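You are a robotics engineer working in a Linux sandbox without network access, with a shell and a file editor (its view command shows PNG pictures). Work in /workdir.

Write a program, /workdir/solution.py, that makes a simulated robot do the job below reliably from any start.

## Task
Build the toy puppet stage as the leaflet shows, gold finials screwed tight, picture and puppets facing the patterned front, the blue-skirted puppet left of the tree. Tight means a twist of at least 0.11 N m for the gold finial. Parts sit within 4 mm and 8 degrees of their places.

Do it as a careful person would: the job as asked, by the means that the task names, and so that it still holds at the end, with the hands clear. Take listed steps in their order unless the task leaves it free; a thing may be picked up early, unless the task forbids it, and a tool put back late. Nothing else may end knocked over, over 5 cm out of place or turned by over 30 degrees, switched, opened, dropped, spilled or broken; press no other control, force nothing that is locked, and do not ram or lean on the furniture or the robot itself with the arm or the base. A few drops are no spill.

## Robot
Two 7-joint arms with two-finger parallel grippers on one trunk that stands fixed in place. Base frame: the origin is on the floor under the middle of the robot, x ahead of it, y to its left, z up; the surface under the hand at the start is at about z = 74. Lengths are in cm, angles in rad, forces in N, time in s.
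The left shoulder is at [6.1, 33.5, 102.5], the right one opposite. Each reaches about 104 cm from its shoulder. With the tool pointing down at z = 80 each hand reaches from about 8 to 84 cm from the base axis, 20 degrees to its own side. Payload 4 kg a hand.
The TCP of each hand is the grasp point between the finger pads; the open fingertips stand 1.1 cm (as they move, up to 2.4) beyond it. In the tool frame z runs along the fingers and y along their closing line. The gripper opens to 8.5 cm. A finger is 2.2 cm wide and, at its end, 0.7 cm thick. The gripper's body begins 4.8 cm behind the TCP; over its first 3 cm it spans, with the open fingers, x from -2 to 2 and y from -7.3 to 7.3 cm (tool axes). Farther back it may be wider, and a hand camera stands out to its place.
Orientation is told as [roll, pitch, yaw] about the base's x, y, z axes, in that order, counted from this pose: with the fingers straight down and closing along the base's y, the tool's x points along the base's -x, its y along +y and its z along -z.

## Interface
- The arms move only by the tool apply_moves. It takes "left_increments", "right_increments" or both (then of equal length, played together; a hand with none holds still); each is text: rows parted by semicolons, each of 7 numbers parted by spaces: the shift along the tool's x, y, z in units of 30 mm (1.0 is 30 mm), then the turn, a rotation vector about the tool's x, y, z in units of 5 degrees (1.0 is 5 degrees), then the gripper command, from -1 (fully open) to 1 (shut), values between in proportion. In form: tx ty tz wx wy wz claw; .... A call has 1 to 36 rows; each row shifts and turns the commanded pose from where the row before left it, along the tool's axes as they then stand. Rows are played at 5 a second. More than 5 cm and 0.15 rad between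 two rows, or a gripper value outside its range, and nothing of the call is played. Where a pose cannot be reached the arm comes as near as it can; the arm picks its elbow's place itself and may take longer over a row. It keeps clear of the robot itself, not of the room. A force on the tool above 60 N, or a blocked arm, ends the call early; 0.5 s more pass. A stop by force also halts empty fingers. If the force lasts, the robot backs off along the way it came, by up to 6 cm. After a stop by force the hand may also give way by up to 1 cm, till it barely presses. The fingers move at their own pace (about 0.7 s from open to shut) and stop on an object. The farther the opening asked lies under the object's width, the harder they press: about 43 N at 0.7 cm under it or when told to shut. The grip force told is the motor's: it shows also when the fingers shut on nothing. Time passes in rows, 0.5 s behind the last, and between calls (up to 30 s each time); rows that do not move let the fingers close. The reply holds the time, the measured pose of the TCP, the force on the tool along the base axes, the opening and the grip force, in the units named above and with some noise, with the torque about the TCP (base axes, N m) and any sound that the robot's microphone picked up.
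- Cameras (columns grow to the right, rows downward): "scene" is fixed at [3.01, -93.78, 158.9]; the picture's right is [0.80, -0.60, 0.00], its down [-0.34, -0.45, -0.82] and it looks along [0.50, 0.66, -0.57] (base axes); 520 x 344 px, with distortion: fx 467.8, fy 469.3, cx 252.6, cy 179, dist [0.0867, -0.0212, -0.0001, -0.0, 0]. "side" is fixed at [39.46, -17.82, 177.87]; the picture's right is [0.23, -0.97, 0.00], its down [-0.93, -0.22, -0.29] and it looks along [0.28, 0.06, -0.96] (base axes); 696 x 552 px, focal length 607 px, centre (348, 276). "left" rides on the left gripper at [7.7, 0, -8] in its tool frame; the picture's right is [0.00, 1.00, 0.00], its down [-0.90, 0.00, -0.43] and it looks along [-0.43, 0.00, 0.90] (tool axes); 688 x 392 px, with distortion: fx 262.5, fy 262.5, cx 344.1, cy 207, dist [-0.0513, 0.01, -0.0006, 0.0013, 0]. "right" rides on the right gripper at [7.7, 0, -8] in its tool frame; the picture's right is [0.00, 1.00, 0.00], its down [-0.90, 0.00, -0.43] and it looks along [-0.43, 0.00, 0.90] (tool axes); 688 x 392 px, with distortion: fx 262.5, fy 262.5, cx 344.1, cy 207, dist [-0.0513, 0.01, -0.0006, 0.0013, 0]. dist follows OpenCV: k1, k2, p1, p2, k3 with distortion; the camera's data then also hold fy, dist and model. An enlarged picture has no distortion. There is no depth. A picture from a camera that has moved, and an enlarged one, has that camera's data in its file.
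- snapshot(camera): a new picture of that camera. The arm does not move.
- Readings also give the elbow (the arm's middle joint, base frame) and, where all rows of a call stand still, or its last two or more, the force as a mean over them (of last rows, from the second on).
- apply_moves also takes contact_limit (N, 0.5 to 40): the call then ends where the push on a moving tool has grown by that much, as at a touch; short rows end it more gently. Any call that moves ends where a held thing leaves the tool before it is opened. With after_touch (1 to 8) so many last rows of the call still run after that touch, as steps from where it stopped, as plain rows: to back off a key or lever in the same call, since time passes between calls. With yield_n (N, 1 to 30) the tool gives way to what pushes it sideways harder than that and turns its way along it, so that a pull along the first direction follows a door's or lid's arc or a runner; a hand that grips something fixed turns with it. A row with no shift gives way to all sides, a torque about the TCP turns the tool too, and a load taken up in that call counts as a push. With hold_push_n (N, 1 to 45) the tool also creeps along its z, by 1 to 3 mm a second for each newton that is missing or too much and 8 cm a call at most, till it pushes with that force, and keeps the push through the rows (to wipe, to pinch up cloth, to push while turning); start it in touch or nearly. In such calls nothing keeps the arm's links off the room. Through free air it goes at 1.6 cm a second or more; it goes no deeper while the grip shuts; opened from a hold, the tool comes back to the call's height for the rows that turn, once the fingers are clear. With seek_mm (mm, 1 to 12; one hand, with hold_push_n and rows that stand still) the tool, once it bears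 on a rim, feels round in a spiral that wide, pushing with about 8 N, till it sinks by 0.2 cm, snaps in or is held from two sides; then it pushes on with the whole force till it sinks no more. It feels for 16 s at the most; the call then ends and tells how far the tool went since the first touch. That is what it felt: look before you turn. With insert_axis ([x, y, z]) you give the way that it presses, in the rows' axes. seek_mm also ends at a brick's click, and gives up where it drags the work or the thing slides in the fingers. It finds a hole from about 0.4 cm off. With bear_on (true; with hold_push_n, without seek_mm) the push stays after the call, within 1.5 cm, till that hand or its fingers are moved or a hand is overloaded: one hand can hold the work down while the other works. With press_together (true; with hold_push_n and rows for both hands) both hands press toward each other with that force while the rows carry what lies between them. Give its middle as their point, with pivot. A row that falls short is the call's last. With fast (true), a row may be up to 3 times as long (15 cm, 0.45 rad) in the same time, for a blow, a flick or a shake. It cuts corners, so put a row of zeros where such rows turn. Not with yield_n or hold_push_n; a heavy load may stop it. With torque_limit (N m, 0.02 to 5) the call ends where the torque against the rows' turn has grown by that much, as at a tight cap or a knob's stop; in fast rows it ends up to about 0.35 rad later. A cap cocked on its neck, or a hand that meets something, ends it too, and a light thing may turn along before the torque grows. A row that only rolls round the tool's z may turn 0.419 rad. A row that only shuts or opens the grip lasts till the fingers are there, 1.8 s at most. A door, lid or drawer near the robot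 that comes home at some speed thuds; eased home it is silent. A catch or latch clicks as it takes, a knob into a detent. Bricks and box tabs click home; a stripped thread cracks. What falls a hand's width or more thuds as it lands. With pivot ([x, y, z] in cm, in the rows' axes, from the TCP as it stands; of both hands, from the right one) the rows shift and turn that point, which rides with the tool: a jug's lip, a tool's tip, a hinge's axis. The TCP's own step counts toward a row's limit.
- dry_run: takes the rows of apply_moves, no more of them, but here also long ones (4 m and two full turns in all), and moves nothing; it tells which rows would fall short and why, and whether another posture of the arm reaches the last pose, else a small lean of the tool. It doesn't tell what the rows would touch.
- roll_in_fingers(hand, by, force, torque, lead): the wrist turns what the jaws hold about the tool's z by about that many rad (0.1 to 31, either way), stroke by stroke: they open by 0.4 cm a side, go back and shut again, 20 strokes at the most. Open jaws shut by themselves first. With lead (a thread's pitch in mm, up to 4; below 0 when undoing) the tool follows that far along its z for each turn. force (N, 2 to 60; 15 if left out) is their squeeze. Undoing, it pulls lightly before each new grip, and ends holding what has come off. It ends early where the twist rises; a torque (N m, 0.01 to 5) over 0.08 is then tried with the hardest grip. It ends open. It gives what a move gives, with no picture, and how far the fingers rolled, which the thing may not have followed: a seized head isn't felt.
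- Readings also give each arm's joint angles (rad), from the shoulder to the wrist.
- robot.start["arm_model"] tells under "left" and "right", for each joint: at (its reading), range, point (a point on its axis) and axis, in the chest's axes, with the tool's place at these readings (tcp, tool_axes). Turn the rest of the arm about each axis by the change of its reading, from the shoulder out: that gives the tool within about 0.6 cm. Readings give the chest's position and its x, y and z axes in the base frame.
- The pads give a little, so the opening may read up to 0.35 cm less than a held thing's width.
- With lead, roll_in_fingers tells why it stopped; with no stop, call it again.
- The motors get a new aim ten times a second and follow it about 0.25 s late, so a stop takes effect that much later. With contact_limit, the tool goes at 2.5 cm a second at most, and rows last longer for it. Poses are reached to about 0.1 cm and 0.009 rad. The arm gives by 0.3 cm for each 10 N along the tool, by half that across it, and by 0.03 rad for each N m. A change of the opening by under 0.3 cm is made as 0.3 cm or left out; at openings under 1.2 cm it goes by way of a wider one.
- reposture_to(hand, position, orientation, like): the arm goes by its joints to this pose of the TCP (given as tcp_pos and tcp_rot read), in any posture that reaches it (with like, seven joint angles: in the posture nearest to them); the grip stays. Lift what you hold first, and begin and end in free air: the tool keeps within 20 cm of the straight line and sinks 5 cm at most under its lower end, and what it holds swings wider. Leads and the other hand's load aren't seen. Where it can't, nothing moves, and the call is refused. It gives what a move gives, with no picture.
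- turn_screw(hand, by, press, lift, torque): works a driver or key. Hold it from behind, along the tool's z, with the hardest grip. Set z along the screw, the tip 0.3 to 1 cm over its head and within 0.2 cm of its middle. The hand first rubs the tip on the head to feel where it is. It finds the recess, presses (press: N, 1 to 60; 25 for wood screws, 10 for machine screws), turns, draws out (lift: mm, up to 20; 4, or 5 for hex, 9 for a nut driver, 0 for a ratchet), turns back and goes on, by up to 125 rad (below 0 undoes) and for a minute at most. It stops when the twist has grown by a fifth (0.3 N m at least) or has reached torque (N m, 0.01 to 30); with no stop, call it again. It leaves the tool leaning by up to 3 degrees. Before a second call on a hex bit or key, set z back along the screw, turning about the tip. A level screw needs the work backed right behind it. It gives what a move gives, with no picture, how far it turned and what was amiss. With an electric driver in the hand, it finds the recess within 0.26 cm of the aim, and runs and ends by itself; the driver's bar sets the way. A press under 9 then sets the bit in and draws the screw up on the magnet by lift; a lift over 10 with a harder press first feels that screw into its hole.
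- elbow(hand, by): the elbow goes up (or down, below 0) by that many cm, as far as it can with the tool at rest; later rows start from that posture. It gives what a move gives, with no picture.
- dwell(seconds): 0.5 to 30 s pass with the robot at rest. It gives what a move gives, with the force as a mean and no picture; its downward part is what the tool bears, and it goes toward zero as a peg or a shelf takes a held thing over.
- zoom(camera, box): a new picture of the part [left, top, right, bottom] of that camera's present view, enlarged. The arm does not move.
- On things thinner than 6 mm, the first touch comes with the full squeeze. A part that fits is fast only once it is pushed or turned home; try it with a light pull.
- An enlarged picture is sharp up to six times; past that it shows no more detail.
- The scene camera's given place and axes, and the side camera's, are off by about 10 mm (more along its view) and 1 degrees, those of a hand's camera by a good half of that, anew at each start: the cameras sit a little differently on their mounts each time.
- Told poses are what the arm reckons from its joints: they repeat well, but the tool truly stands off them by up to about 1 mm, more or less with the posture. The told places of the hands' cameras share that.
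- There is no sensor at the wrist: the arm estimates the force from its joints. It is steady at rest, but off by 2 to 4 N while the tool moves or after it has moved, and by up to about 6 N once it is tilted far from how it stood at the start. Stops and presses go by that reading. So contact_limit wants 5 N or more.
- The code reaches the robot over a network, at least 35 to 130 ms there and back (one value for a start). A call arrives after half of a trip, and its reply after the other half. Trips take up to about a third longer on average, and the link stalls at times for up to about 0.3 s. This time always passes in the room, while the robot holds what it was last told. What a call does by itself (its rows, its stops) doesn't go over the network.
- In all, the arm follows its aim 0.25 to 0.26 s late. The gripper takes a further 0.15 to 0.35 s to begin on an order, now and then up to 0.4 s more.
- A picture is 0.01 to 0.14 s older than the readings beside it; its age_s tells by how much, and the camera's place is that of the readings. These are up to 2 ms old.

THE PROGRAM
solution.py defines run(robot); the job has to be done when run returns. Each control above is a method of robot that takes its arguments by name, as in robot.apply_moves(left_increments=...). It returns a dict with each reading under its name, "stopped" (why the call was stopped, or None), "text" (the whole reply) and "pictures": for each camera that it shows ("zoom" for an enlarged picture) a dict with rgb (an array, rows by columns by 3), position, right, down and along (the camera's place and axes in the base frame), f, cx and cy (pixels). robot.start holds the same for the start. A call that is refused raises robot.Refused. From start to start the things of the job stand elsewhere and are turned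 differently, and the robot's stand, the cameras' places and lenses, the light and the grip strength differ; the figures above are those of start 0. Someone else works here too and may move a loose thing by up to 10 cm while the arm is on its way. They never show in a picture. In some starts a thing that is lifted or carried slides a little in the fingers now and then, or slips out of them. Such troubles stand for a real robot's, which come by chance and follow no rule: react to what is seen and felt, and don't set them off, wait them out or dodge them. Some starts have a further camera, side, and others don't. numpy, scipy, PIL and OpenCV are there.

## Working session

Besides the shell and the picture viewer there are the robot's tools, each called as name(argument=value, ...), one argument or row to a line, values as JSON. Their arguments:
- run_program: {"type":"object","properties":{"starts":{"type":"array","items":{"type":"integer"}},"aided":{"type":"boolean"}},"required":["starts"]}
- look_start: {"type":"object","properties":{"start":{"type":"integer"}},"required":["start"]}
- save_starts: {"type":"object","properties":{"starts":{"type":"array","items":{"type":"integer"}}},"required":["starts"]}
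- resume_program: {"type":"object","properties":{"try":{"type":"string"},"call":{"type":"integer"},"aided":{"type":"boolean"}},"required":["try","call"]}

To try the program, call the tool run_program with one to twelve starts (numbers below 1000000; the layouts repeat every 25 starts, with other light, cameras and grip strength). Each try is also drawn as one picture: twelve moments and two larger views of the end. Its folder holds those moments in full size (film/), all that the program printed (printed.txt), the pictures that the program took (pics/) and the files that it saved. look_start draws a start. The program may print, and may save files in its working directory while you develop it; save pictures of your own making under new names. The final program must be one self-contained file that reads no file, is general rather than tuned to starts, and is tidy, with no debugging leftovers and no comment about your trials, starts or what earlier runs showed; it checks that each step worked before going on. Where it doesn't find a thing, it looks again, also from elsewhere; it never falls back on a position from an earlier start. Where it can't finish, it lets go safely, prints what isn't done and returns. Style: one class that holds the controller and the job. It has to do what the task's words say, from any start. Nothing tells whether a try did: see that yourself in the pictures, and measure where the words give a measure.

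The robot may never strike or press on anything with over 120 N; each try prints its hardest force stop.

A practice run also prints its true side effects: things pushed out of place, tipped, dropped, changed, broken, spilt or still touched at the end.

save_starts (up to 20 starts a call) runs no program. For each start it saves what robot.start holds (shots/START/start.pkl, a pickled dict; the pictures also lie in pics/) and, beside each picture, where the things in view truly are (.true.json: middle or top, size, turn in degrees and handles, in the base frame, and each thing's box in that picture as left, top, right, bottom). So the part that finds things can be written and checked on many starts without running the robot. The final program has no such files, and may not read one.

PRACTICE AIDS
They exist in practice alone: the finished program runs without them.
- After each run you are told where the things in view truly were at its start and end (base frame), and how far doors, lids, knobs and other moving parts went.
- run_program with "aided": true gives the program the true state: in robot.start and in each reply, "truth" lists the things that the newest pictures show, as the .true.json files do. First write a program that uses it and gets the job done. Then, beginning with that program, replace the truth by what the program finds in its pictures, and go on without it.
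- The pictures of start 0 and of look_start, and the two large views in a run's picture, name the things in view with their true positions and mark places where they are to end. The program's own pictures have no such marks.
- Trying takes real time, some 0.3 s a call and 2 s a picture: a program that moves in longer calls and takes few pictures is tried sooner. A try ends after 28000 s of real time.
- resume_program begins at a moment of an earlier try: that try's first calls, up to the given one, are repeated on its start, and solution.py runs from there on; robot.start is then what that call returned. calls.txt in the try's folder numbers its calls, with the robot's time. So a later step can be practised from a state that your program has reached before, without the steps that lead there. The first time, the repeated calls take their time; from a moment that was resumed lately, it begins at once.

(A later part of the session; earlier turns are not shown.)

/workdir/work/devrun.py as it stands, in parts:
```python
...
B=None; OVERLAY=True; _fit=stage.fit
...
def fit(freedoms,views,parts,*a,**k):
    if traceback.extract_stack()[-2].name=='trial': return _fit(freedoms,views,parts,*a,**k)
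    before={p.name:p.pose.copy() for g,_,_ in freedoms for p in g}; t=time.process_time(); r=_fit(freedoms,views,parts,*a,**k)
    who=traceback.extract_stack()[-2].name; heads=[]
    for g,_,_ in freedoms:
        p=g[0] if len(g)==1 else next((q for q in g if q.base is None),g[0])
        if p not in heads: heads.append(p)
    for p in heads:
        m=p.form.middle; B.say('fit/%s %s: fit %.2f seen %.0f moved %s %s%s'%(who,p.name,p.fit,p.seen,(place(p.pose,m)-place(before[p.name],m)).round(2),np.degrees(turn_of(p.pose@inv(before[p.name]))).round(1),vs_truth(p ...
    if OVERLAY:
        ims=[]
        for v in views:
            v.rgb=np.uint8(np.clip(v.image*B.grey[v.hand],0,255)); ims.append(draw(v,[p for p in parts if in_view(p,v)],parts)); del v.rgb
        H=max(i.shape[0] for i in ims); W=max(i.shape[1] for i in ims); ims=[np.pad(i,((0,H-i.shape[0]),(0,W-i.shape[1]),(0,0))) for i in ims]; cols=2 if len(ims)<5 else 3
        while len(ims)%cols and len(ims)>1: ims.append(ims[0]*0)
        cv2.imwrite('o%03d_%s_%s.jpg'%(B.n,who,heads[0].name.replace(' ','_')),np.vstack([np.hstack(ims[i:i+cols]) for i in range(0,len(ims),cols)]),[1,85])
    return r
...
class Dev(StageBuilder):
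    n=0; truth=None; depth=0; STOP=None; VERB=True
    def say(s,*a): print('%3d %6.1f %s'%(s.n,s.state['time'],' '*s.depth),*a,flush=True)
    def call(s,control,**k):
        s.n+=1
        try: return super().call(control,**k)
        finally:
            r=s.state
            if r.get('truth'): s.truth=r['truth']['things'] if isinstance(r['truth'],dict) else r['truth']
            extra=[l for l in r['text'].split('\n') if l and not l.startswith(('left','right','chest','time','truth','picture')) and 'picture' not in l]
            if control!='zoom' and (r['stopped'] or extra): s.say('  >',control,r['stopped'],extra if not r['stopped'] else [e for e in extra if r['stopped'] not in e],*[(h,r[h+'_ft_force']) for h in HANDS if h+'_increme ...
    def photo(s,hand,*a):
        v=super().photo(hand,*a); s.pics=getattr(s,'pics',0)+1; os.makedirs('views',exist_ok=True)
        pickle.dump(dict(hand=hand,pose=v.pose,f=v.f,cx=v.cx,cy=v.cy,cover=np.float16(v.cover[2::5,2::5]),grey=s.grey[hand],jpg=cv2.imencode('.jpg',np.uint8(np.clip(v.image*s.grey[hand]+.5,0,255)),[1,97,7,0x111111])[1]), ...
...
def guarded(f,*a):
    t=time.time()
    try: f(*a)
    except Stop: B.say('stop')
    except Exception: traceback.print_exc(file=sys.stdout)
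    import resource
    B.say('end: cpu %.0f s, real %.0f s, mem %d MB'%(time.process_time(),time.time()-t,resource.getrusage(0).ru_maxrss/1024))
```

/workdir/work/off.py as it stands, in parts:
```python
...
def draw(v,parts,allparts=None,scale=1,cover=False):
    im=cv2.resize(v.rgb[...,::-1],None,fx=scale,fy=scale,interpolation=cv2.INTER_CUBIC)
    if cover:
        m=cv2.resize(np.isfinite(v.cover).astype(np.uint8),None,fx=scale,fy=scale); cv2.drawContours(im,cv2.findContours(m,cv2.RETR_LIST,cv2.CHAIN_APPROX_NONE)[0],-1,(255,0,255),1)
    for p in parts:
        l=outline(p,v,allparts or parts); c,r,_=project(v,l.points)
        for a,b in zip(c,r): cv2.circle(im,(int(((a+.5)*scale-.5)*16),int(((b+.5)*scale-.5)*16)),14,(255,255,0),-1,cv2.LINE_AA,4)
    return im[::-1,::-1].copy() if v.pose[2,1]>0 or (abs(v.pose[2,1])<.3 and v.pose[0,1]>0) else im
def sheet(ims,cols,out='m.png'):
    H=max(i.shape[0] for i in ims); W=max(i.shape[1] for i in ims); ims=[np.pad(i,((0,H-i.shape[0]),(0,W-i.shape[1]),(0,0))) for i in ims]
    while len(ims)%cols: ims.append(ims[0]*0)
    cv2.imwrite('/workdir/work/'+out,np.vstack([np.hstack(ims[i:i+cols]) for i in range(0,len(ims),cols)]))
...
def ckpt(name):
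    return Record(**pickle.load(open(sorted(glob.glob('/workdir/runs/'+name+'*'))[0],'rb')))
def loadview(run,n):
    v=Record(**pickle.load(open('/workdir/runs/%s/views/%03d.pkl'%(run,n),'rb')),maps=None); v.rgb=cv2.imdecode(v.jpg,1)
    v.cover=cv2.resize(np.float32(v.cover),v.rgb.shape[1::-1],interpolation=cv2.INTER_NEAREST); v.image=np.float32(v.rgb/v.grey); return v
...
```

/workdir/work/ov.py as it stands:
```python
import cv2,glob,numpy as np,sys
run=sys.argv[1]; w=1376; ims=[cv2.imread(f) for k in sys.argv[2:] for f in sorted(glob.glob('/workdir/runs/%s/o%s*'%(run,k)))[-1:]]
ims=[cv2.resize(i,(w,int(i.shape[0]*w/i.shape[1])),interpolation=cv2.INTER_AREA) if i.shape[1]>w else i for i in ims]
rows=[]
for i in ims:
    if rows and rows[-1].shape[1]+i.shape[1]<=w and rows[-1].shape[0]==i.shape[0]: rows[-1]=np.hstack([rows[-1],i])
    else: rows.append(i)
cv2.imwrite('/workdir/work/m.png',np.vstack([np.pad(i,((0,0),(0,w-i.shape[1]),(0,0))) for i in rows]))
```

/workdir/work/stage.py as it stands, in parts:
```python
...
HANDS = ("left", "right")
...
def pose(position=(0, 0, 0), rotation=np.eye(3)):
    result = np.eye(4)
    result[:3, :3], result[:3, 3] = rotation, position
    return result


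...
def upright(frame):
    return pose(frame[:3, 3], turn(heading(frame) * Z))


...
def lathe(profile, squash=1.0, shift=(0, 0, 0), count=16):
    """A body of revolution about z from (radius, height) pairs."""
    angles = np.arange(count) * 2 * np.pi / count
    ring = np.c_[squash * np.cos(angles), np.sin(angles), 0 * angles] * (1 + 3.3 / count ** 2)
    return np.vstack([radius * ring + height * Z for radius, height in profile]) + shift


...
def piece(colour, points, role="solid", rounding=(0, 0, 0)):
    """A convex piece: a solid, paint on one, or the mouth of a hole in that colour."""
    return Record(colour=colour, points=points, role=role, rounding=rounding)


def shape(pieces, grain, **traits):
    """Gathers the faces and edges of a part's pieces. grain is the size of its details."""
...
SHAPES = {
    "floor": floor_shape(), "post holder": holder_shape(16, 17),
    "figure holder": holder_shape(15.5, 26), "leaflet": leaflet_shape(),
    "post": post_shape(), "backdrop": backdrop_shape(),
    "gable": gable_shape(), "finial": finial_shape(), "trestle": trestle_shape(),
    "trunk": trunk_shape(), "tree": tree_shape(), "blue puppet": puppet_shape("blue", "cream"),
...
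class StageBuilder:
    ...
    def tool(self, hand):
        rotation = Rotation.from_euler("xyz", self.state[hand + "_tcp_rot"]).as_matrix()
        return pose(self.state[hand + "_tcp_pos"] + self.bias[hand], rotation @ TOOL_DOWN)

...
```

View /workdir/work/m.png

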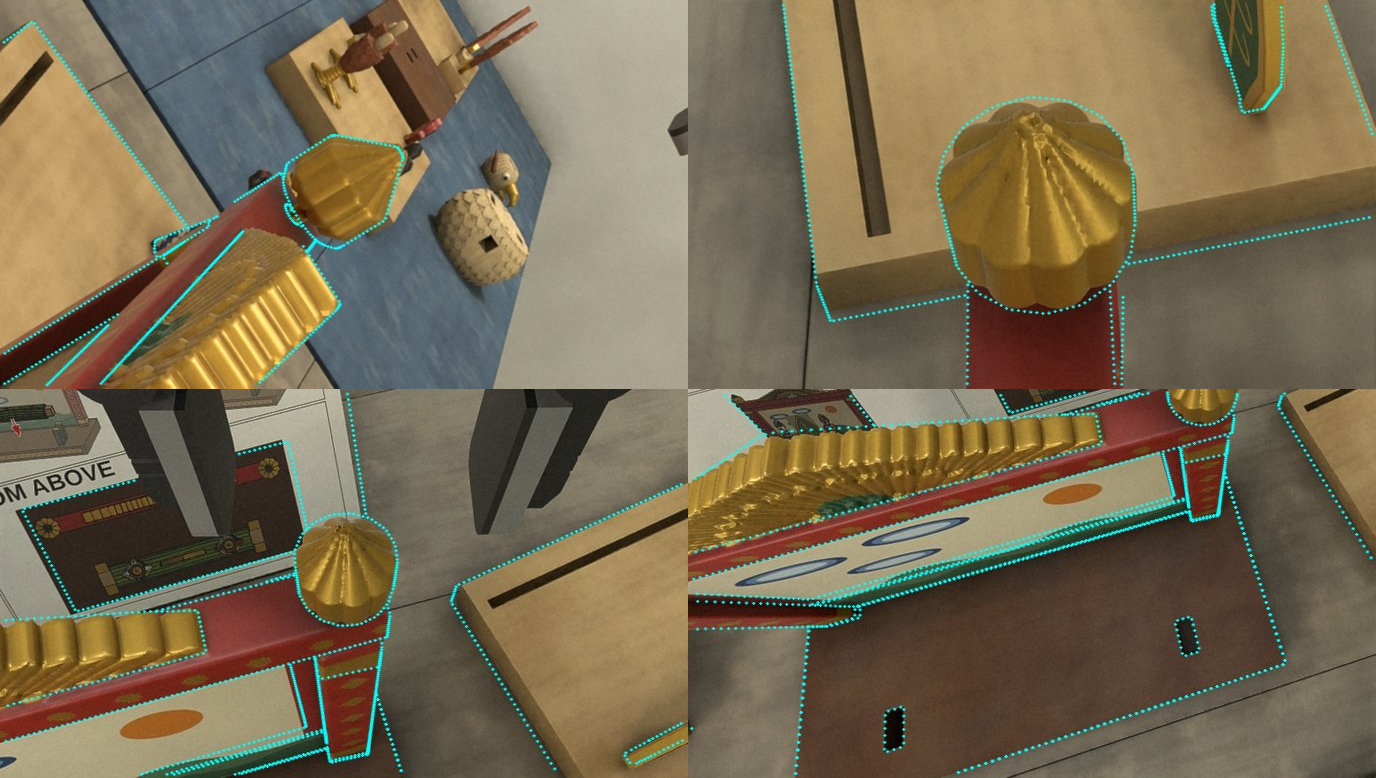

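```bash
cd /workdir/work; python - <<'PY'
p='devrun.py'; s=open(p).read()
s=s.replace('''    before={p.name:p.pose.copy() for g,_,_ in freedoms for p in g}; t=time.process_time(); r=_fit(freedoms,views,parts,*a,**k)
    who=traceback.extract_stack()[-2].name; heads=[]
''','''    before={p.name:p.pose.copy() for g,_,_ in freedoms for p in g}; who=traceback.extract_stack()[-2].name; heads=[]
    rec=dict(who=who,views=[v.n for v in views],freedoms=[([p.name for p in g],f.copy(),np.array(sp)) for g,f,sp in freedoms],poses={p.name:p.pose.copy() for p in parts},kinds={p.name:p.kind for p in parts},args=a[:1],truth=B.truth,tools={h:B.tool(h) for h in HANDS})
    r=_fit(freedoms,views,parts,*a,**k)
    rec['after']={p.name:p.pose.copy() for p in parts}; pickle.dump(rec,open('views/f%03d_%s.pkl'%(B.n,who),'wb'))
''')
s=s.replace('''s.pics=getattr(s,'pics',0)+1;''','''v.n=s.n;''')
s=s.replace('''    def say(s,*a): print('%3d %6.1f %s'%(s.n,s.state['time'],' '*s.depth),*a,flush=True)''','''    def say(s,*a): print('%3d %6.1f %s'%(s.n,s.state['time'],' '*s.depth),*a,flush=True,file=LOG)''')
s=s.replace('''B=None;''','''LOG=open('log.txt','w'); B=None;''')
s=s.replace('''    except Exception: traceback.print_exc(file=sys.stdout)
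''','''    except Exception as e: traceback.print_exc(file=LOG); print(B.n,repr(e))
''')
s=s.replace('''s.say('  >',control,r['stopped'],extra if not r['stopped'] else [e for e in extra if r['stopped'] not in e]''','''s.say('  >',control,(r['stopped'] or '').split(';')[0].replace('the force on the tool changed by as much as was asked','touch'),extra if not r['stopped'] else [e for e in extra if r['stopped'] not in e]''')
s=s.replace('''who=traceback.extract_stack()[-2].name
    if who!='guesses':''','''who=traceback.extract_stack()[-2].name
    if who not in('guesses','orient'):''')
open(p,'w').write(s)
p='off.py'; s=open(p).read()
s+='''
def loadfit(run,n,after=False):
    r=Record(**pickle.load(open(sorted(glob.glob('/workdir/runs/%s/views/f%03d_*'%(run,n)))[0],'rb')))
    r.P={k:Record(name=k,kind=r.kinds[k],form=SHAPES[r.kinds[k]],pose=(r.after if after else r.poses)[k].copy(),fit=0,seen=0) for k in r.poses}
    r.V=[loadview(run,k) for k in r.views]; r.F=[([r.P[k] for k in g],f,sp) for g,f,sp in r.freedoms]; r.parts=list(r.P.values()); return r
'''
open(p,'w').write(s)
PY
cat > t.py <<'E'
from off import *
sets=[]
c=ckpt('021_start3/c299'); sets.append(([loadview('021_start3',n) for n in(298,299)],c.parts['right finial'].pose))
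sets.append(([loadview('021_start3',n) for n in(262,263,265) if os.path.exists('../runs/021_start3/views/%d.pkl'%n)],ckpt('021_start3/c260').parts['right finial'].pose))
for run,ns,T in(('021_start0',(255,256),None),):
    f=ckpt('021_start0/c233').parts['floor'].pose; sets.append(([loadview(run,n) for n in(251,252,253,254,255,256) if os.path.exists('../runs/%s/views/%d.pkl'%(run,n))],f@pose((3.9,-13.2,20.9))))
print(sorted(os.listdir('../runs/021_start3/views'))[-30:],[len(s[0]) for s in sets])
def mk(r,zs,top,rb,zb): return shape([piece('gold',lathe([(rb,0),(r,zb),(r,zs),(top,2.9)]))],.3,turns=8)
def ev(*a,show=False):
    out=[];ims=[]
    for V,T in sets:
        p=Record(name='f',form=mk(*a),pose=upright(T)); V=[Record(**vars(v)) for v in V]
        fit([([p],p.pose,(.5,.5,.3,.02,.02,.001))],V,[p],(.6,.3,.15)); out.append((p.fit,np.degrees(np.arccos(p.pose[2,2])),p.pose[2,3])); ims+=[draw(v,[p]) for v in V]
    if show: sheet(ims,2)
    return np.array(out)
for a in[(1.28,1.6,.17,1.08,.22),(1.28,1.45,.17,1.08,.22),(1.28,1.3,.17,1.08,.22),(1.25,1.45,.17,1.08,.22),(1.25,1.3,.17,1.08,.22),(1.22,1.45,.17,1.08,.22),(1.25,1.45,.12,1.08,.22),(1.25,1.45,.17,1.15,.12),(1.25,1.45,.17,1.0,.25),(1.25,1.15,.17,1.08,.22)]:
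    o=ev(*a); print(a,o[:,0].mean().round(3),o.ravel().round(2))
ev(1.25,1.4,.17,1.08,.22,show=True)
E
python t.py
```

```text
['248.pkl', '249.pkl', '253.pkl', '254.pkl', '255.pkl', '256.pkl', '259.pkl', '260.pkl', '263.pkl', '265.pkl', '271.pkl', '273.pkl', '274.pkl', '278.pkl', '279.pkl', '280.pkl', '282.pkl', '283.pkl', '288.pkl', '289.pkl', '290.pkl', '293.pkl', '294.pkl', '295.pkl', '298.pkl', '299.pkl', '301.pkl', '302.pkl', '304.pkl', '305.pkl'] [2, 2, 3]
(1.28, 1.6, 0.17, 1.08, 0.22) 0.609 [ 0.6   0.49 93.05  0.71  1.33 73.36  0.52  2.93 97.22]
(1.28, 1.45, 0.17, 1.08, 0.22) 0.648 [ 0.66  0.66 93.21  0.73  0.85 73.61  0.56  1.23 97.04]
(1.28, 1.3, 0.17, 1.08, 0.22) 0.69 [ 0.7   0.23 93.39  0.74  0.49 73.86  0.64  1.05 97.1 ]
(1.25, 1.45, 0.17, 1.08, 0.22) 0.666 [ 0.66  0.46 93.39  0.73  0.48 73.91  0.6   1.13 97.04]
(1.25, 1.3, 0.17, 1.08, 0.22) 0.698 [ 0.7   0.6  93.57  0.74  0.21 74.16  0.65  0.52 97.14]
(1.22, 1.45, 0.17, 1.08, 0.22) 0.676 [ 0.67  0.25 93.56  0.73  0.31 74.2   0.62  1.87 97.07]
(1.25, 1.45, 0.12, 1.08, 0.22) 0.691 [ 0.68  0.47 93.41  0.73  0.48 73.91  0.66  1.32 97.06]
(1.25, 1.45, 0.17, 1.15, 0.12) 0.639 [ 0.64  0.62 93.33  0.72  0.84 73.83  0.55  0.72 97.08]
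(1.25, 1.45, 0.17, 1.0, 0.25) 0.711 [ 0.7   0.3  93.4   0.74  0.45 73.93  0.7   2.7  97.04]
(1.25, 1.15, 0.17, 1.08, 0.22) 0.701 [ 0.69  1.66 93.73  0.74  0.2  74.42  0.67  0.51 97.22]
```

View /workdir/work/m.png

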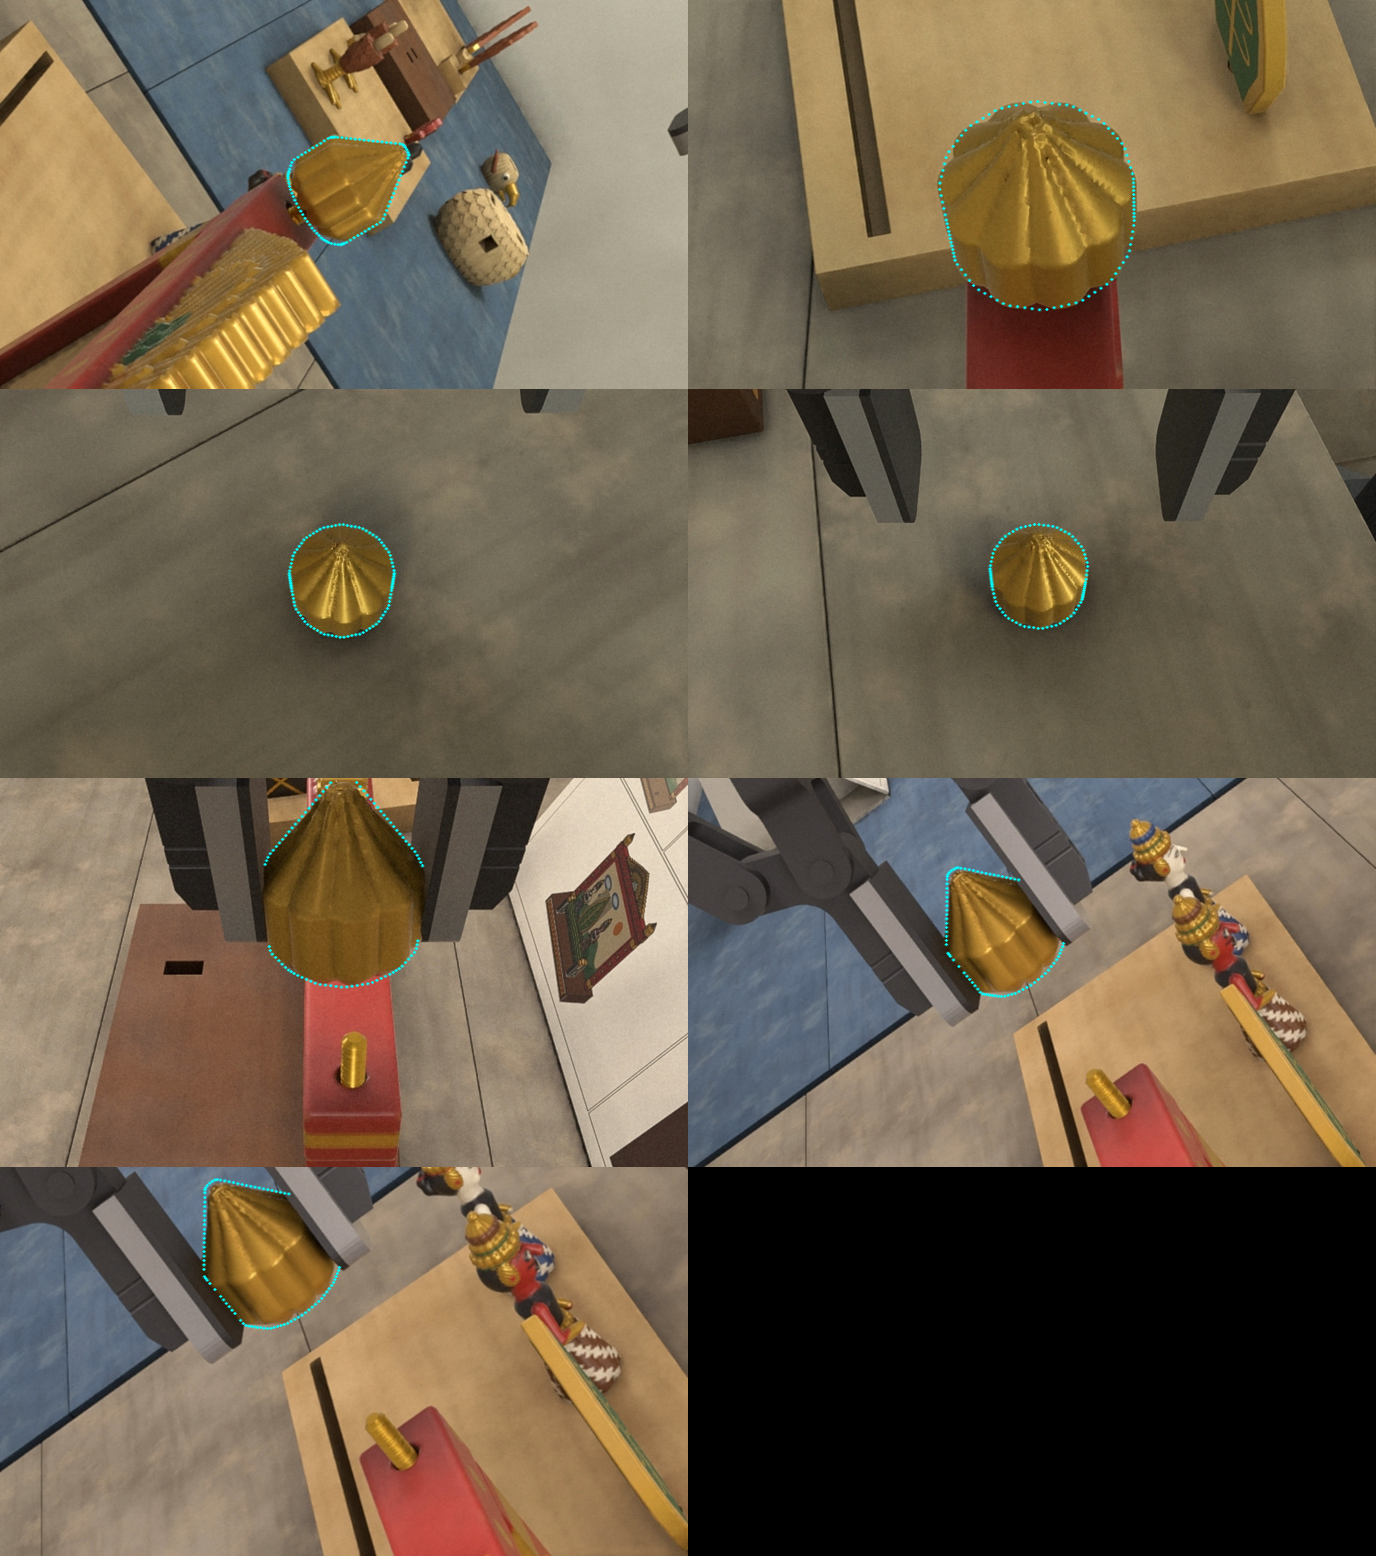

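```bash
cd /workdir/work; python - <<'PY'
s=open('t.py').read(); s=s[:s.index('for a in[(1.28')]
s+='''
f=ckpt('021_start3/c260').parts['floor'].pose
sets.append(([loadview('021_start3',n) for n in(278,279,280,282,283)],f@pose((4.2,-12.5,18.3))))
sets.append(([loadview('021_start3',n) for n in(271,273,274)],f@pose((4.2,-12.5,20.8))))
a=np.array([1.25,1.35,.14,1.0,.25]); best=ev(*a)[:,0].mean()
for st in(1,.5):
  for _ in range(2):
    for k,d in enumerate((.02,.08,.04,.06,.06)):
        for sg in(1,-1):
            b=a.copy(); b[k]+=sg*d*st; v=ev(*b)[:,0].mean()
            if v>best: a,best=b,v
    print(a,best,ev(*a).ravel().round(2),flush=True)
'''
open('t.py','w').write(s)
PY
time python t.py; cd ../runs; cut -c1-170 021_start1/printed.txt | sed -n '/install gable/,/276 /p' | grep -v trial| head -60
```

```text
['248.pkl', '249.pkl', '253.pkl', '254.pkl', '255.pkl', '256.pkl', '259.pkl', '260.pkl', '263.pkl', '265.pkl', '271.pkl', '273.pkl', '274.pkl', '278.pkl', '279.pkl', '280.pkl', '282.pkl', '283.pkl', '288.pkl', '289.pkl', '290.pkl', '293.pkl', '294.pkl', '295.pkl', '298.pkl', '299.pkl', '301.pkl', '302.pkl', '304.pkl', '305.pkl'] [2, 2, 3]
[1.25 1.43 0.1  0.94 0.31] 0.755338120457053 [ 0.73  0.2  93.5   0.74  0.29 74.01  0.76  1.73 97.12  0.74  3.77 94.65  0.8   0.73 97.29]
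[1.23 1.43 0.06 0.88 0.37] 0.7594964253603493 [ 0.73  0.34 93.69  0.74  0.11 74.26  0.77  1.26 97.2   0.76  3.05 94.73  0.79  0.73 97.4 ]
[1.23 1.47 0.08 0.88 0.4 ] 0.7621310855253999 [ 0.74  0.25 93.65  0.74  0.11 74.22  0.77  1.39 97.16  0.76  3.01 94.71  0.8   1.3  97.36]
[1.23 1.47 0.1  0.88 0.37] 0.7627149597276467 [ 0.74  0.27 93.61  0.74  0.16 74.19  0.77  1.58 97.14  0.76  3.4  94.67  0.8   1.25 97.33]
181  239.5  install gable
181  239.5   pick gable
181  239.5    choose_grip gable right cost 1.9 at [ 0.  -0.3  4.6] z [ 0.    0.34 -0.94] x [-0.   0.9  0.3]
181  239.5    park left
184  250.3    guesses gable 1.62 0.85 (56.1 -4.7 164)
184  250.3    fit/spot gable: fit 0.85 seen 92 moved [0.   0.   0.01] [-0. -0. -0.] err [-0.03 -0.03 -0.11] yaw 0 tilt 0/0
186  252.4    guesses gable 1.58 0.83 (56.1 -4.7 164)
186  252.4    fit/spot gable: fit 0.83 seen 87 moved [-0.   -0.    0.01] [ 0. -0. -0.] err [-0.02 -0.05 -0.08] yaw 0 tilt 0/0
189  257.6    set_jaws right 0.00 -> 1.40 [1.5, -1.3, 2.1]
193  273.4    watch left az 150 el 28 d 29
196  273.4    fit/measure gable: fit 0.80 seen 105 moved [0.07 0.03 0.13] [0.6 1.3 0.3] err [ 0.03 -0.08  0.07] yaw -0 tilt 2/0
196  273.4    fit/measure floor: fit 0.85 seen 81 moved [ 0.03 -0.03  0.01] [ 0.  -0.   0.3] err [ 0.1  -0.1  -0.09] yaw -0 tilt 0/0
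196  273.4    fit/measure left post: fit 0.72 seen 58 moved [0.03 0.07 0.02] [-0.3  0.1  1. ] err [ 0.13  0.02 -0.03] yaw 1 tilt 0/0
196  273.4    fit/measure right post: fit 0.65 seen 57 moved [ 0.11 -0.09  0.02] [ 0.5 -0.1  0.5] err [ 0.04 -0.09 -0.04] yaw 1 tilt 0/0
196  273.4   measure right gable tips-mouths [[-0.1, -0.1, 3.08], [0.03, 0.18, 3.03]] part [ 4.21  0.03 20.86] [0.1 1.6 0.2] force [1.6, 0.3, -1.6]
196  273.4   enter right gable
204  283.9     watch left az -180 el 13 d 29
207  283.9     fit/measure gable: fit 0.78 seen 219 moved [ 0.07  0.11 -0.1 ] [-0.2  0.4 -0.5] err [ 0.12 -0.07 -0.02] yaw -0 tilt 2/3
207  283.9     fit/measure floor: fit 0.85 seen 83 moved [0.04 0.02 0.01] [-0.  -0.1  0. ] err [ 0.13 -0.08 -0.09] yaw -0 tilt 0/0
207  283.9     fit/measure left post: fit 0.70 seen 91 moved [0.05 0.09 0.04] [-0.4 -0.2  0.9] err [ 0.11  0.04 -0.01] yaw 2 tilt 0/0
207  283.9     fit/measure right post: fit 0.71 seen 103 moved [ 0.03 -0.03  0.03] [ 0.4 -0.3 -0.5] err [ 0.05 -0.05 -0.02] yaw 0 tilt 0/0
207  283.9    measure right gable tips-mouths [[0.33, 0.07, 0.31], [-0.09, 0.34, 1.2]] part [ 4.31  0.22 18.57] [-2.   0.4 -0.9] force [0.7, 0.6, -1.3]
214  290.0     fit/measure gable: fit 0.76 seen 117 moved [-0.01  0.05  0.02] [-0.1  0.2 -0.5] err [0.11 0.   0.04] yaw -1 tilt 2/3
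214  290.0     fit/measure floor: fit 0.45 seen 1 moved [ 0.02  0.   -0.  ] [-0.  0. -0.] err [ 0.15 -0.08 -0.09] yaw -0 tilt 0/0
214  290.0     fit/measure left post: fit 0.56 seen 34 moved [ 0.03 -0.01 -0.01] [-0.1 -0.1  0.2] err [ 0.14  0.03 -0.02] yaw 2 tilt 1/0
214  290.0     fit/measure right post: fit 0.72 seen 44 moved [ 0.04 -0.   -0.01] [ 0.   0.1 -0.6] err [ 0.09 -0.05 -0.03] yaw -0 tilt 0/0
214  290.0    measure right gable tips-mouths [[0.08, 0.02, -0.5], [-0.12, 0.29, 0.34]] part [ 4.19  0.17 17.73] [-1.9  0.2 -0.3] force [1.3, 0.8, 0.3]
222  296.9     fit/measure gable: fit 0.75 seen 116 moved [-0.01  0.05  0.01] [-2.1  0.3 -0.2] err [0.13 0.1  0.  ] yaw -1 tilt 4/5
222  296.9     fit/measure floor: fit 0.57 seen 3 moved [ 0.01 -0.07 -0.  ] [0.1 0.  0.1] err [ 0.16 -0.15 -0.09] yaw -0 tilt 0/0
222  296.9     fit/measure left post: fit 0.54 seen 34 moved [-0.02 -0.16  0.01] [ 0.4 -0.1  0.3] err [ 0.12 -0.03 -0.12] yaw 1 tilt 0/1
222  296.9     fit/measure right post: fit 0.72 seen 45 moved [ 0.06 -0.06 -0.03] [ 0.1  0.1 -0.8] err [ 0.25 -0.11 -0.16] yaw -1 tilt 0/0
222  296.9    measure right gable tips-mouths [[0.19, -0.09, -1.8], [-0.2, 0.07, 0.19]] part [ 4.23 -0.07 17.  ] [-4.5  0.1 -0.6] force [1.3, 1.1, 3.2]
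228  303.4     watch left az 120 el 29 d 29
231  303.4     fit/measure gable: fit 0.76 seen 219 moved [ 0.06 -0.14 -0.03] [ 0.2 -0.4  0.8] err [ 0.13 -0.08 -0.07] yaw -0 tilt 4/5
231  303.4     fit/measure floor: fit 0.54 seen 3 moved [ 0.04 -0.03  0.01] [ 0.1 -0.1 -0.3] err [ 0.2  -0.18 -0.09] yaw -1 tilt 0/0
231  303.4     fit/measure left post: fit 0.63 seen 73 moved [ 0.13 -0.06  0.03] [ 0.4 -0.1 -0.4] err [ 0.14 -0.05 -0.13] yaw -1 tilt 0/1
231  303.4     fit/measure right post: fit 0.72 seen 100 moved [-0.07 -0.08  0.03] [ 0.5 -0.5  0.2] err [ 0.13 -0.04 -0.12] yaw -0 tilt 1/1
231  303.4    measure right gable tips-mouths [[0.08, -0.15, -1.42], [0.4, 0.01, 0.44]] part [ 4.42 -0.12 17.32] [-4.4 -0.1  0.5] force [1.5, 1.5, -1.0]
238  310.0     fit/measure gable: fit 0.76 seen 93 moved [ 0.06  0.03 -0.04] [-1.5 -0.9 -0.2] err [ 0.15  0.03 -0.09] yaw -0 tilt 6/6
238  310.0     fit/measure floor: fit 0.31 seen 1 moved [-0.14  0.01 -0.01] [-0.1 -0.1  0.3] err [ 0.05 -0.17 -0.09] yaw -0 tilt 0/0
238  310.0     fit/measure left post: fit 0.69 seen 38 moved [-0.2   0.08 -0.01] [-0.  -0.4 -0.1] err [ 0.14  0.03 -0.14] yaw -1 tilt 1/1
238  310.0     fit/measure right post: fit 0.72 seen 58 moved [-0.06 -0.04  0.04] [ 0.2 -0.   1. ] err [ 0.06  0.02 -0.09] yaw 1 tilt 1/1
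238  310.0    measure right gable tips-mouths [[0.07, -0.16, -2.59], [0.05, 0.19, -0.02]] part [ 4.25 -0.09 16.51] [-6.1 -1.3 -0. ] force [0.9, 1.9, 3.2]
244  316.4     watch left az 180 el 14 d 29
247  316.4     fit/measure gable: fit 0.76 seen 211 moved [-0.03 -0.01  0.03] [0.1 0.5 0.1] err [ 0.16 -0.04 -0.1 ] yaw -0 tilt 6/6
247  316.4     fit/measure floor: fit 0.60 seen 3 moved [ 0.02 -0.03  0.07] [ 0.6 -0.4  0.1] err [ 0.07 -0.21 -0.03] yaw -0 tilt 1/0
247  316.4     fit/measure left post: fit 0.65 seen 72 moved [-0.02 -0.1   0.17] [ 0.7 -0.8  0. ] err [ 0.08 -0.01 -0.18] yaw -0 tilt 1/2
247  316.4     fit/measure right post: fit 0.73 seen 95 moved [ 0.06 -0.45 -0.1 ] [ 2.8 -0.3  0.1] err [ 0.15 -0.14 -0.26] yaw -0 tilt 3/3
247  316.4    measure right gable tips-mouths [[0.03, -0.14, -2.13], [-0.24, 0.7, 0.71]] part [ 4.2  -0.07 17.03] [-6.5 -0.7 -0. ] force [1.4, 0.2, 0.0]
252  324.0      > apply_moves stopped in row 8 (right hand): the force on the tool changed by as much as was asked; the commanded pose now lies on the row's line, as far 
255  324.0     fit/measure gable: fit 0.74 seen 114 moved [ 0.06  0.12 -0.29] [ 0.   0.4 -0.2] err [ 0.22  0.04 -0.32] yaw -0 tilt 6/6
255  324.0     fit/measure floor: fit 0.36 seen 3 moved [ 0.06 -0.02  0.05] [ 0.5 -0.  -1. ] err [ 0.12 -0.23  0.02] yaw -1 tilt 1/0
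255  324.0     fit/measure left post: fit 0.35 seen 32 moved [ 0.26 -0.2   0.15] [ 0.5 -0.  -1.2] err [ 0.24 -0.01  0.17] yaw -1 tilt 1/3
255  324.0     fit/measure right post: fit 0.74 seen 44 moved [-0.09  0.02 -0.05] [-0.   0.4 -1.8] err [ 0.06 -0.12 -0.31] yaw -2 tilt 3/3
255  324.0    measure right gable tips-mouths [[0.11, -0.3, -2.87], [0.08, 0.31, 0.11]] part [ 4.46 -0.21 16.36] [-6.8 -0.9  0.8] force [0.6, 1.0, -0.4]
261  330.6     watch left az 121 el 29 d 29
264  330.6     fit/measure gable: fit 0.77 seen 212 moved [-0.07 -0.06  0.19] [ 0.5 -0.2  0.1] err [ 0.17  0.03 -0.19] yaw -0 tilt 5/5
264  330.6     fit/measure floor: fit 0.52 seen 3 moved [ 0.06 -0.03  0.39] [ 2.3 -0.5  0.3] err [ 0.18 -0.28  0.29] yaw -1 tilt 2/0
264  330.6     fit/measure left post: fit 0.52 seen 72 moved [-0.08 -0.36  0.87] [ 2.6 -0.9  0.2] err [ 0.28 -0.15  0.22] yaw -1 tilt 3/3
264  330.6     fit/measure right post: fit 0.69 seen 102 moved [ 0.1  -0.4  -0.08] [ 2.8 -0.7  1. ] err [ 0.04 -0.09 -0.23] yaw -0 tilt 3/3
real	0m9.664s
user	0m9.790s
sys	0m0.051s
```

```bash
cd /workdir/work; python ov.py 021_start1 207
```

```text
(no output)
```

View /workdir/work/m.png

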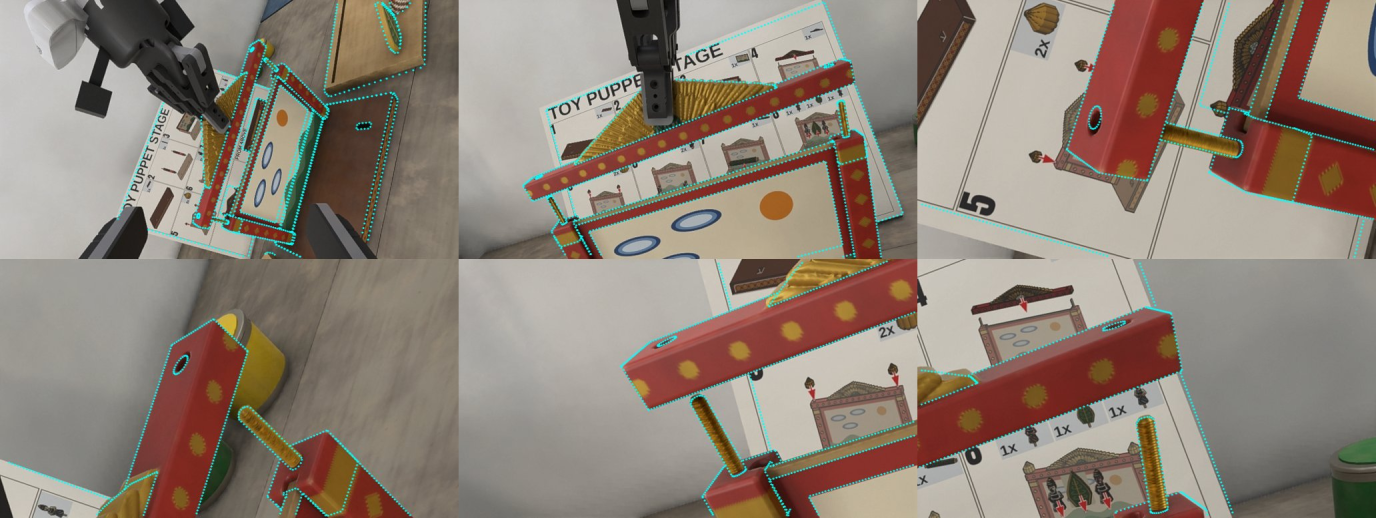

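```bash
cd /workdir/work; python - <<'PY'
import cv2,numpy as np
im=cv2.imread('../runs/021_start1/o207_measure_gable.jpg'); H,W=im.shape[:2]; h,w=H//2,W//3
cv2.imwrite('m.png',np.vstack([np.hstack([im[h:,w:2*w],im[h:,2*w:]]),np.hstack([im[:h,2*w:],im[h:,:w]])]))
PY
cd ../runs; for s in 0 3; do grep "measure right gable\|measure right backdrop\|gable: fit" 021_start$s/printed.txt | cut -c1-180; done; grep -o '"centre": [^]]*]' ../shots/0/pics/000_side.true.json | head -3
```

```text
 37   59.5   fit/search gable: fit 0.73 seen 155 moved [-0.14  0.03 -0.01] [-0.  -0.2 -0. ] err [-0.07 -0.03 -0.09] yaw 0 tilt 0/0
137  187.6   measure right backdrop tips-mouths [[-3.37, -0.37, 1.28], [-3.57, -0.21, 1.08]] part [ 0.76 -0.3  16.18] [ 0.5 -0.2 -0.4] force [-2.0, -1.7, 1.1]
148  198.3    measure right backdrop tips-mouths [[-0.02, 0.06, 0.46], [0.07, 0.31, 1.28]] part [ 4.23  0.13 15.88] [-2.  -0.1  0.2] force [-1.4, -1.2, 0.8]
160  208.2    measure right backdrop tips-mouths [[0.05, -0.06, -0.43], [0.12, 0.22, 0.43]] part [ 4.3   0.02 15.02] [-2.1 -0.1  0.2] force [-1.9, -1.9, 1.5]
169  215.0    measure right backdrop tips-mouths [[-0.02, -0.31, -1.27], [-0.05, -0.02, -0.42]] part [ 4.11 -0.25 14.18] [-2.  -0.   0.2] force [-2.7, -1.8, 1.2]
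178  229.8    measure right backdrop tips-mouths [[0.11, -0.15, -15.03], [-0.02, 0.09, -14.99]] part [ 4.17 -0.1   0.02] [-0.  -0.3  0.2] force [-1.0, -3.4, 4.0]
185  245.3    fit/spot gable: fit 0.80 seen 92 moved [-0.   -0.01  0.01] [ 0.  0. -0.] err [ 0.01 -0.09 -0.08] yaw 0 tilt 0/0
187  247.4    fit/spot gable: fit 0.81 seen 86 moved [-0.   -0.01  0.01] [ 0. -0. -0.] err [ 0.   -0.07 -0.06] yaw 0 tilt 0/0
199  269.0    fit/measure gable: fit 0.80 seen 118 moved [ 0.09 -0.02  0.01] [0.4 2.  0. ] err [ 0.09 -0.16 -0.01] yaw 0 tilt 2/0
199  269.0   measure right gable tips-mouths [[-0.11, -0.14, 2.88], [0.06, 0.1, 2.93]] part [ 4.23 -0.02 20.71] [-0.1  2.4  0.4] force [-1.3, -1.6, 0.2]
211  280.2     fit/measure gable: fit 0.80 seen 213 moved [ 0.04  0.   -0.05] [-0.1  0.2 -0.2] err [ 0.04 -0.13 -0.05] yaw -0 tilt 2/3
211  280.2    measure right gable tips-mouths [[-0.02, 0.02, 0.45], [0.1, 0.24, 1.28]] part [ 4.28  0.15 18.66] [-1.9  0.6  0.3] force [-1.5, -1.6, 0.5]
217  284.4     fit/measure gable: fit 0.79 seen 110 moved [-0.01  0.   -0.04] [0.1 0.1 0. ] err [ 0.04 -0.15 -0.06] yaw -0 tilt 2/3
217  284.4    measure right gable tips-mouths [[0.1, 0.02, -0.55], [0.32, 0.24, 0.25]] part [ 4.41  0.14 17.65] [-1.9  0.7  0.4] force [-1.1, -1.8, 1.0]
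223  288.5     fit/measure gable: fit 0.80 seen 110 moved [-0.02 -0.02  0.04] [-0.1  0.1 -0.1] err [ 0.04 -0.14 -0.01] yaw -0 tilt 2/3
223  288.5    measure right gable tips-mouths [[-0.16, -0.2, -1.31], [-0.06, 0.02, -0.49]] part [ 4.08 -0.1  16.9 ] [-2.   0.9  0.2] force [-1.0, -2.3, 1.2]
229  293.7     fit/measure gable: fit 0.77 seen 98 moved [-0.02  0.   -0.02] [ 0.  -0.1  0.1] err [ 0.06 -0.12 -0.01] yaw -0 tilt 0/3
229  293.7    measure right gable tips-mouths [[-0.03, -0.04, -2.65], [0.06, 0.13, -2.72]] part [ 4.16  0.04 15.1 ] [0.1 0.1 0. ] force [-1.0, -1.8, 5.3]
233  298.8    fit/check gable: fit 0.76 seen 167 moved [ 0.06  0.02 -0.02] [-0.1  0.1  0.1] err [-0.08 -0.1  -0.03] yaw -0 tilt 0/0
 42   90.7   fit/search gable: fit 0.82 seen 162 moved [-0.04  0.06 -0.01] [-0.  -0.1  0. ] err [-0.27  0.02  0.02] yaw -0 tilt 0/0
159  245.2   measure right backdrop tips-mouths [[-3.52, -0.3, 1.05], [-3.31, -0.27, 1.21]] part [ 0.82 -0.31 16.12] [-0.4 -0.2  0.5] force [-1.1, -0.6, -1.3]
170  258.0    measure right backdrop tips-mouths [[-0.04, 0.01, 0.52], [-0.08, 0.19, 1.34]] part [ 4.22  0.07 15.96] [-2.  -0.2 -0. ] force [-0.3, -1.8, -1.9]
178  264.8    measure right backdrop tips-mouths [[0.05, -0.07, -0.53], [-0.06, 0.23, 0.33]] part [ 4.26  0.04 14.93] [-2.1 -0.3 -0.1] force [-0.3, 0.1, -0.9]
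184  270.1    measure right backdrop tips-mouths [[0.08, -0.19, -1.38], [-0.01, 0.09, -0.49]] part [ 4.31 -0.12 14.09] [-2.1 -0.3 -0.1] force [-1.9, 0.0, -1.0]
194  285.5    measure right backdrop tips-mouths [[0.0, -0.13, -15.01], [-0.05, 0.12, -15.01]] part [ 4.23 -0.1   0.01] [ 0.1  0.2 -0. ] force [-2.0, -0.8, 5.3]
202  300.5    fit/spot gable: fit 0.81 seen 77 moved [ 0.    0.01 -0.01] [-0.  0.  0.] err [-0.23  0.2   0.  ] yaw 0 tilt 0/0
204  302.7    fit/spot gable: fit 0.80 seen 69 moved [ 0.    0.01 -0.  ] [-0.  0. -0.] err [-0.19  0.19 -0.01] yaw -0 tilt 0/0
214  320.8    fit/measure gable: fit 0.79 seen 128 moved [-0.03 -0.09  0.01] [-0.4 -0.1 -0.2] err [-0.04  0.01  0.03] yaw -0 tilt 0/0
214  320.8   measure right gable tips-mouths [[0.05, -0.21, 2.89], [0.0, -0.05, 3.14]] part [ 4.22 -0.07 20.81] [-0.6 -0.6 -0.2] force [-2.1, -0.2, -1.9]
225  329.3     fit/measure gable: fit 0.79 seen 235 moved [-0.04 -0.09  0.06] [0.7 1.6 0.2] err [-0.1  -0.06  0.02] yaw 0 tilt 2/1
225  329.3    measure right gable tips-mouths [[-0.08, -0.02, 0.75], [0.01, 0.15, 1.38]] part [ 4.16  0.12 18.86] [-1.5  1.8  0.3] force [0.0, -0.2, -1.1]
237  340.1     fit/measure gable: fit 0.78 seen 117 moved [0.   0.05 0.03] [-0.   0.5 -0.2] err [-0.11 -0.01  0.07] yaw -0 tilt 2/3
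237  340.1    measure right gable tips-mouths [[0.08, 0.01, -0.48], [0.04, 0.17, 0.5]] part [ 4.26  0.13 17.8 ] [-2.3  0.8  0.1] force [-0.5, 0.1, -0.3]
249  350.8     fit/measure gable: fit 0.78 seen 118 moved [-0.03 -0.02  0.  ] [-0.4  0.3 -0. ] err [-0.15 -0.03  0.06] yaw -0 tilt 2/3
249  350.8    measure right gable tips-mouths [[0.05, -0.15, -1.45], [0.0, 0.04, -0.35]] part [ 4.26 -0.09 16.9 ] [-2.6  0.9  0.1] force [-1.0, -0.7, -0.7]
256  356.4     fit/measure gable: fit 0.76 seen 111 moved [-0.01 -0.02  0.02] [ 0.  -0.   0.1] err [-0.17 -0.05  0.08] yaw 0 tilt 0/2
256  356.4    measure right gable tips-mouths [[-0.09, -0.16, -2.67], [0.07, 0.03, -2.64]] part [ 4.19 -0.03 15.12] [-0.1  0.4  0.6] force [-0.7, 0.6, 3.6]
260  361.7    fit/check gable: fit 0.79 seen 152 moved [ 0.12  0.11 -0.04] [-0.   0.  -0.3] err [-0.15  0.05  0.04] yaw 0 tilt 0/0
"centre": [67.5, -11.0, 75.2]
"centre": [82.1, 26.4, 84.2]
"centre": [72.1, 25.8, 77.4]
```

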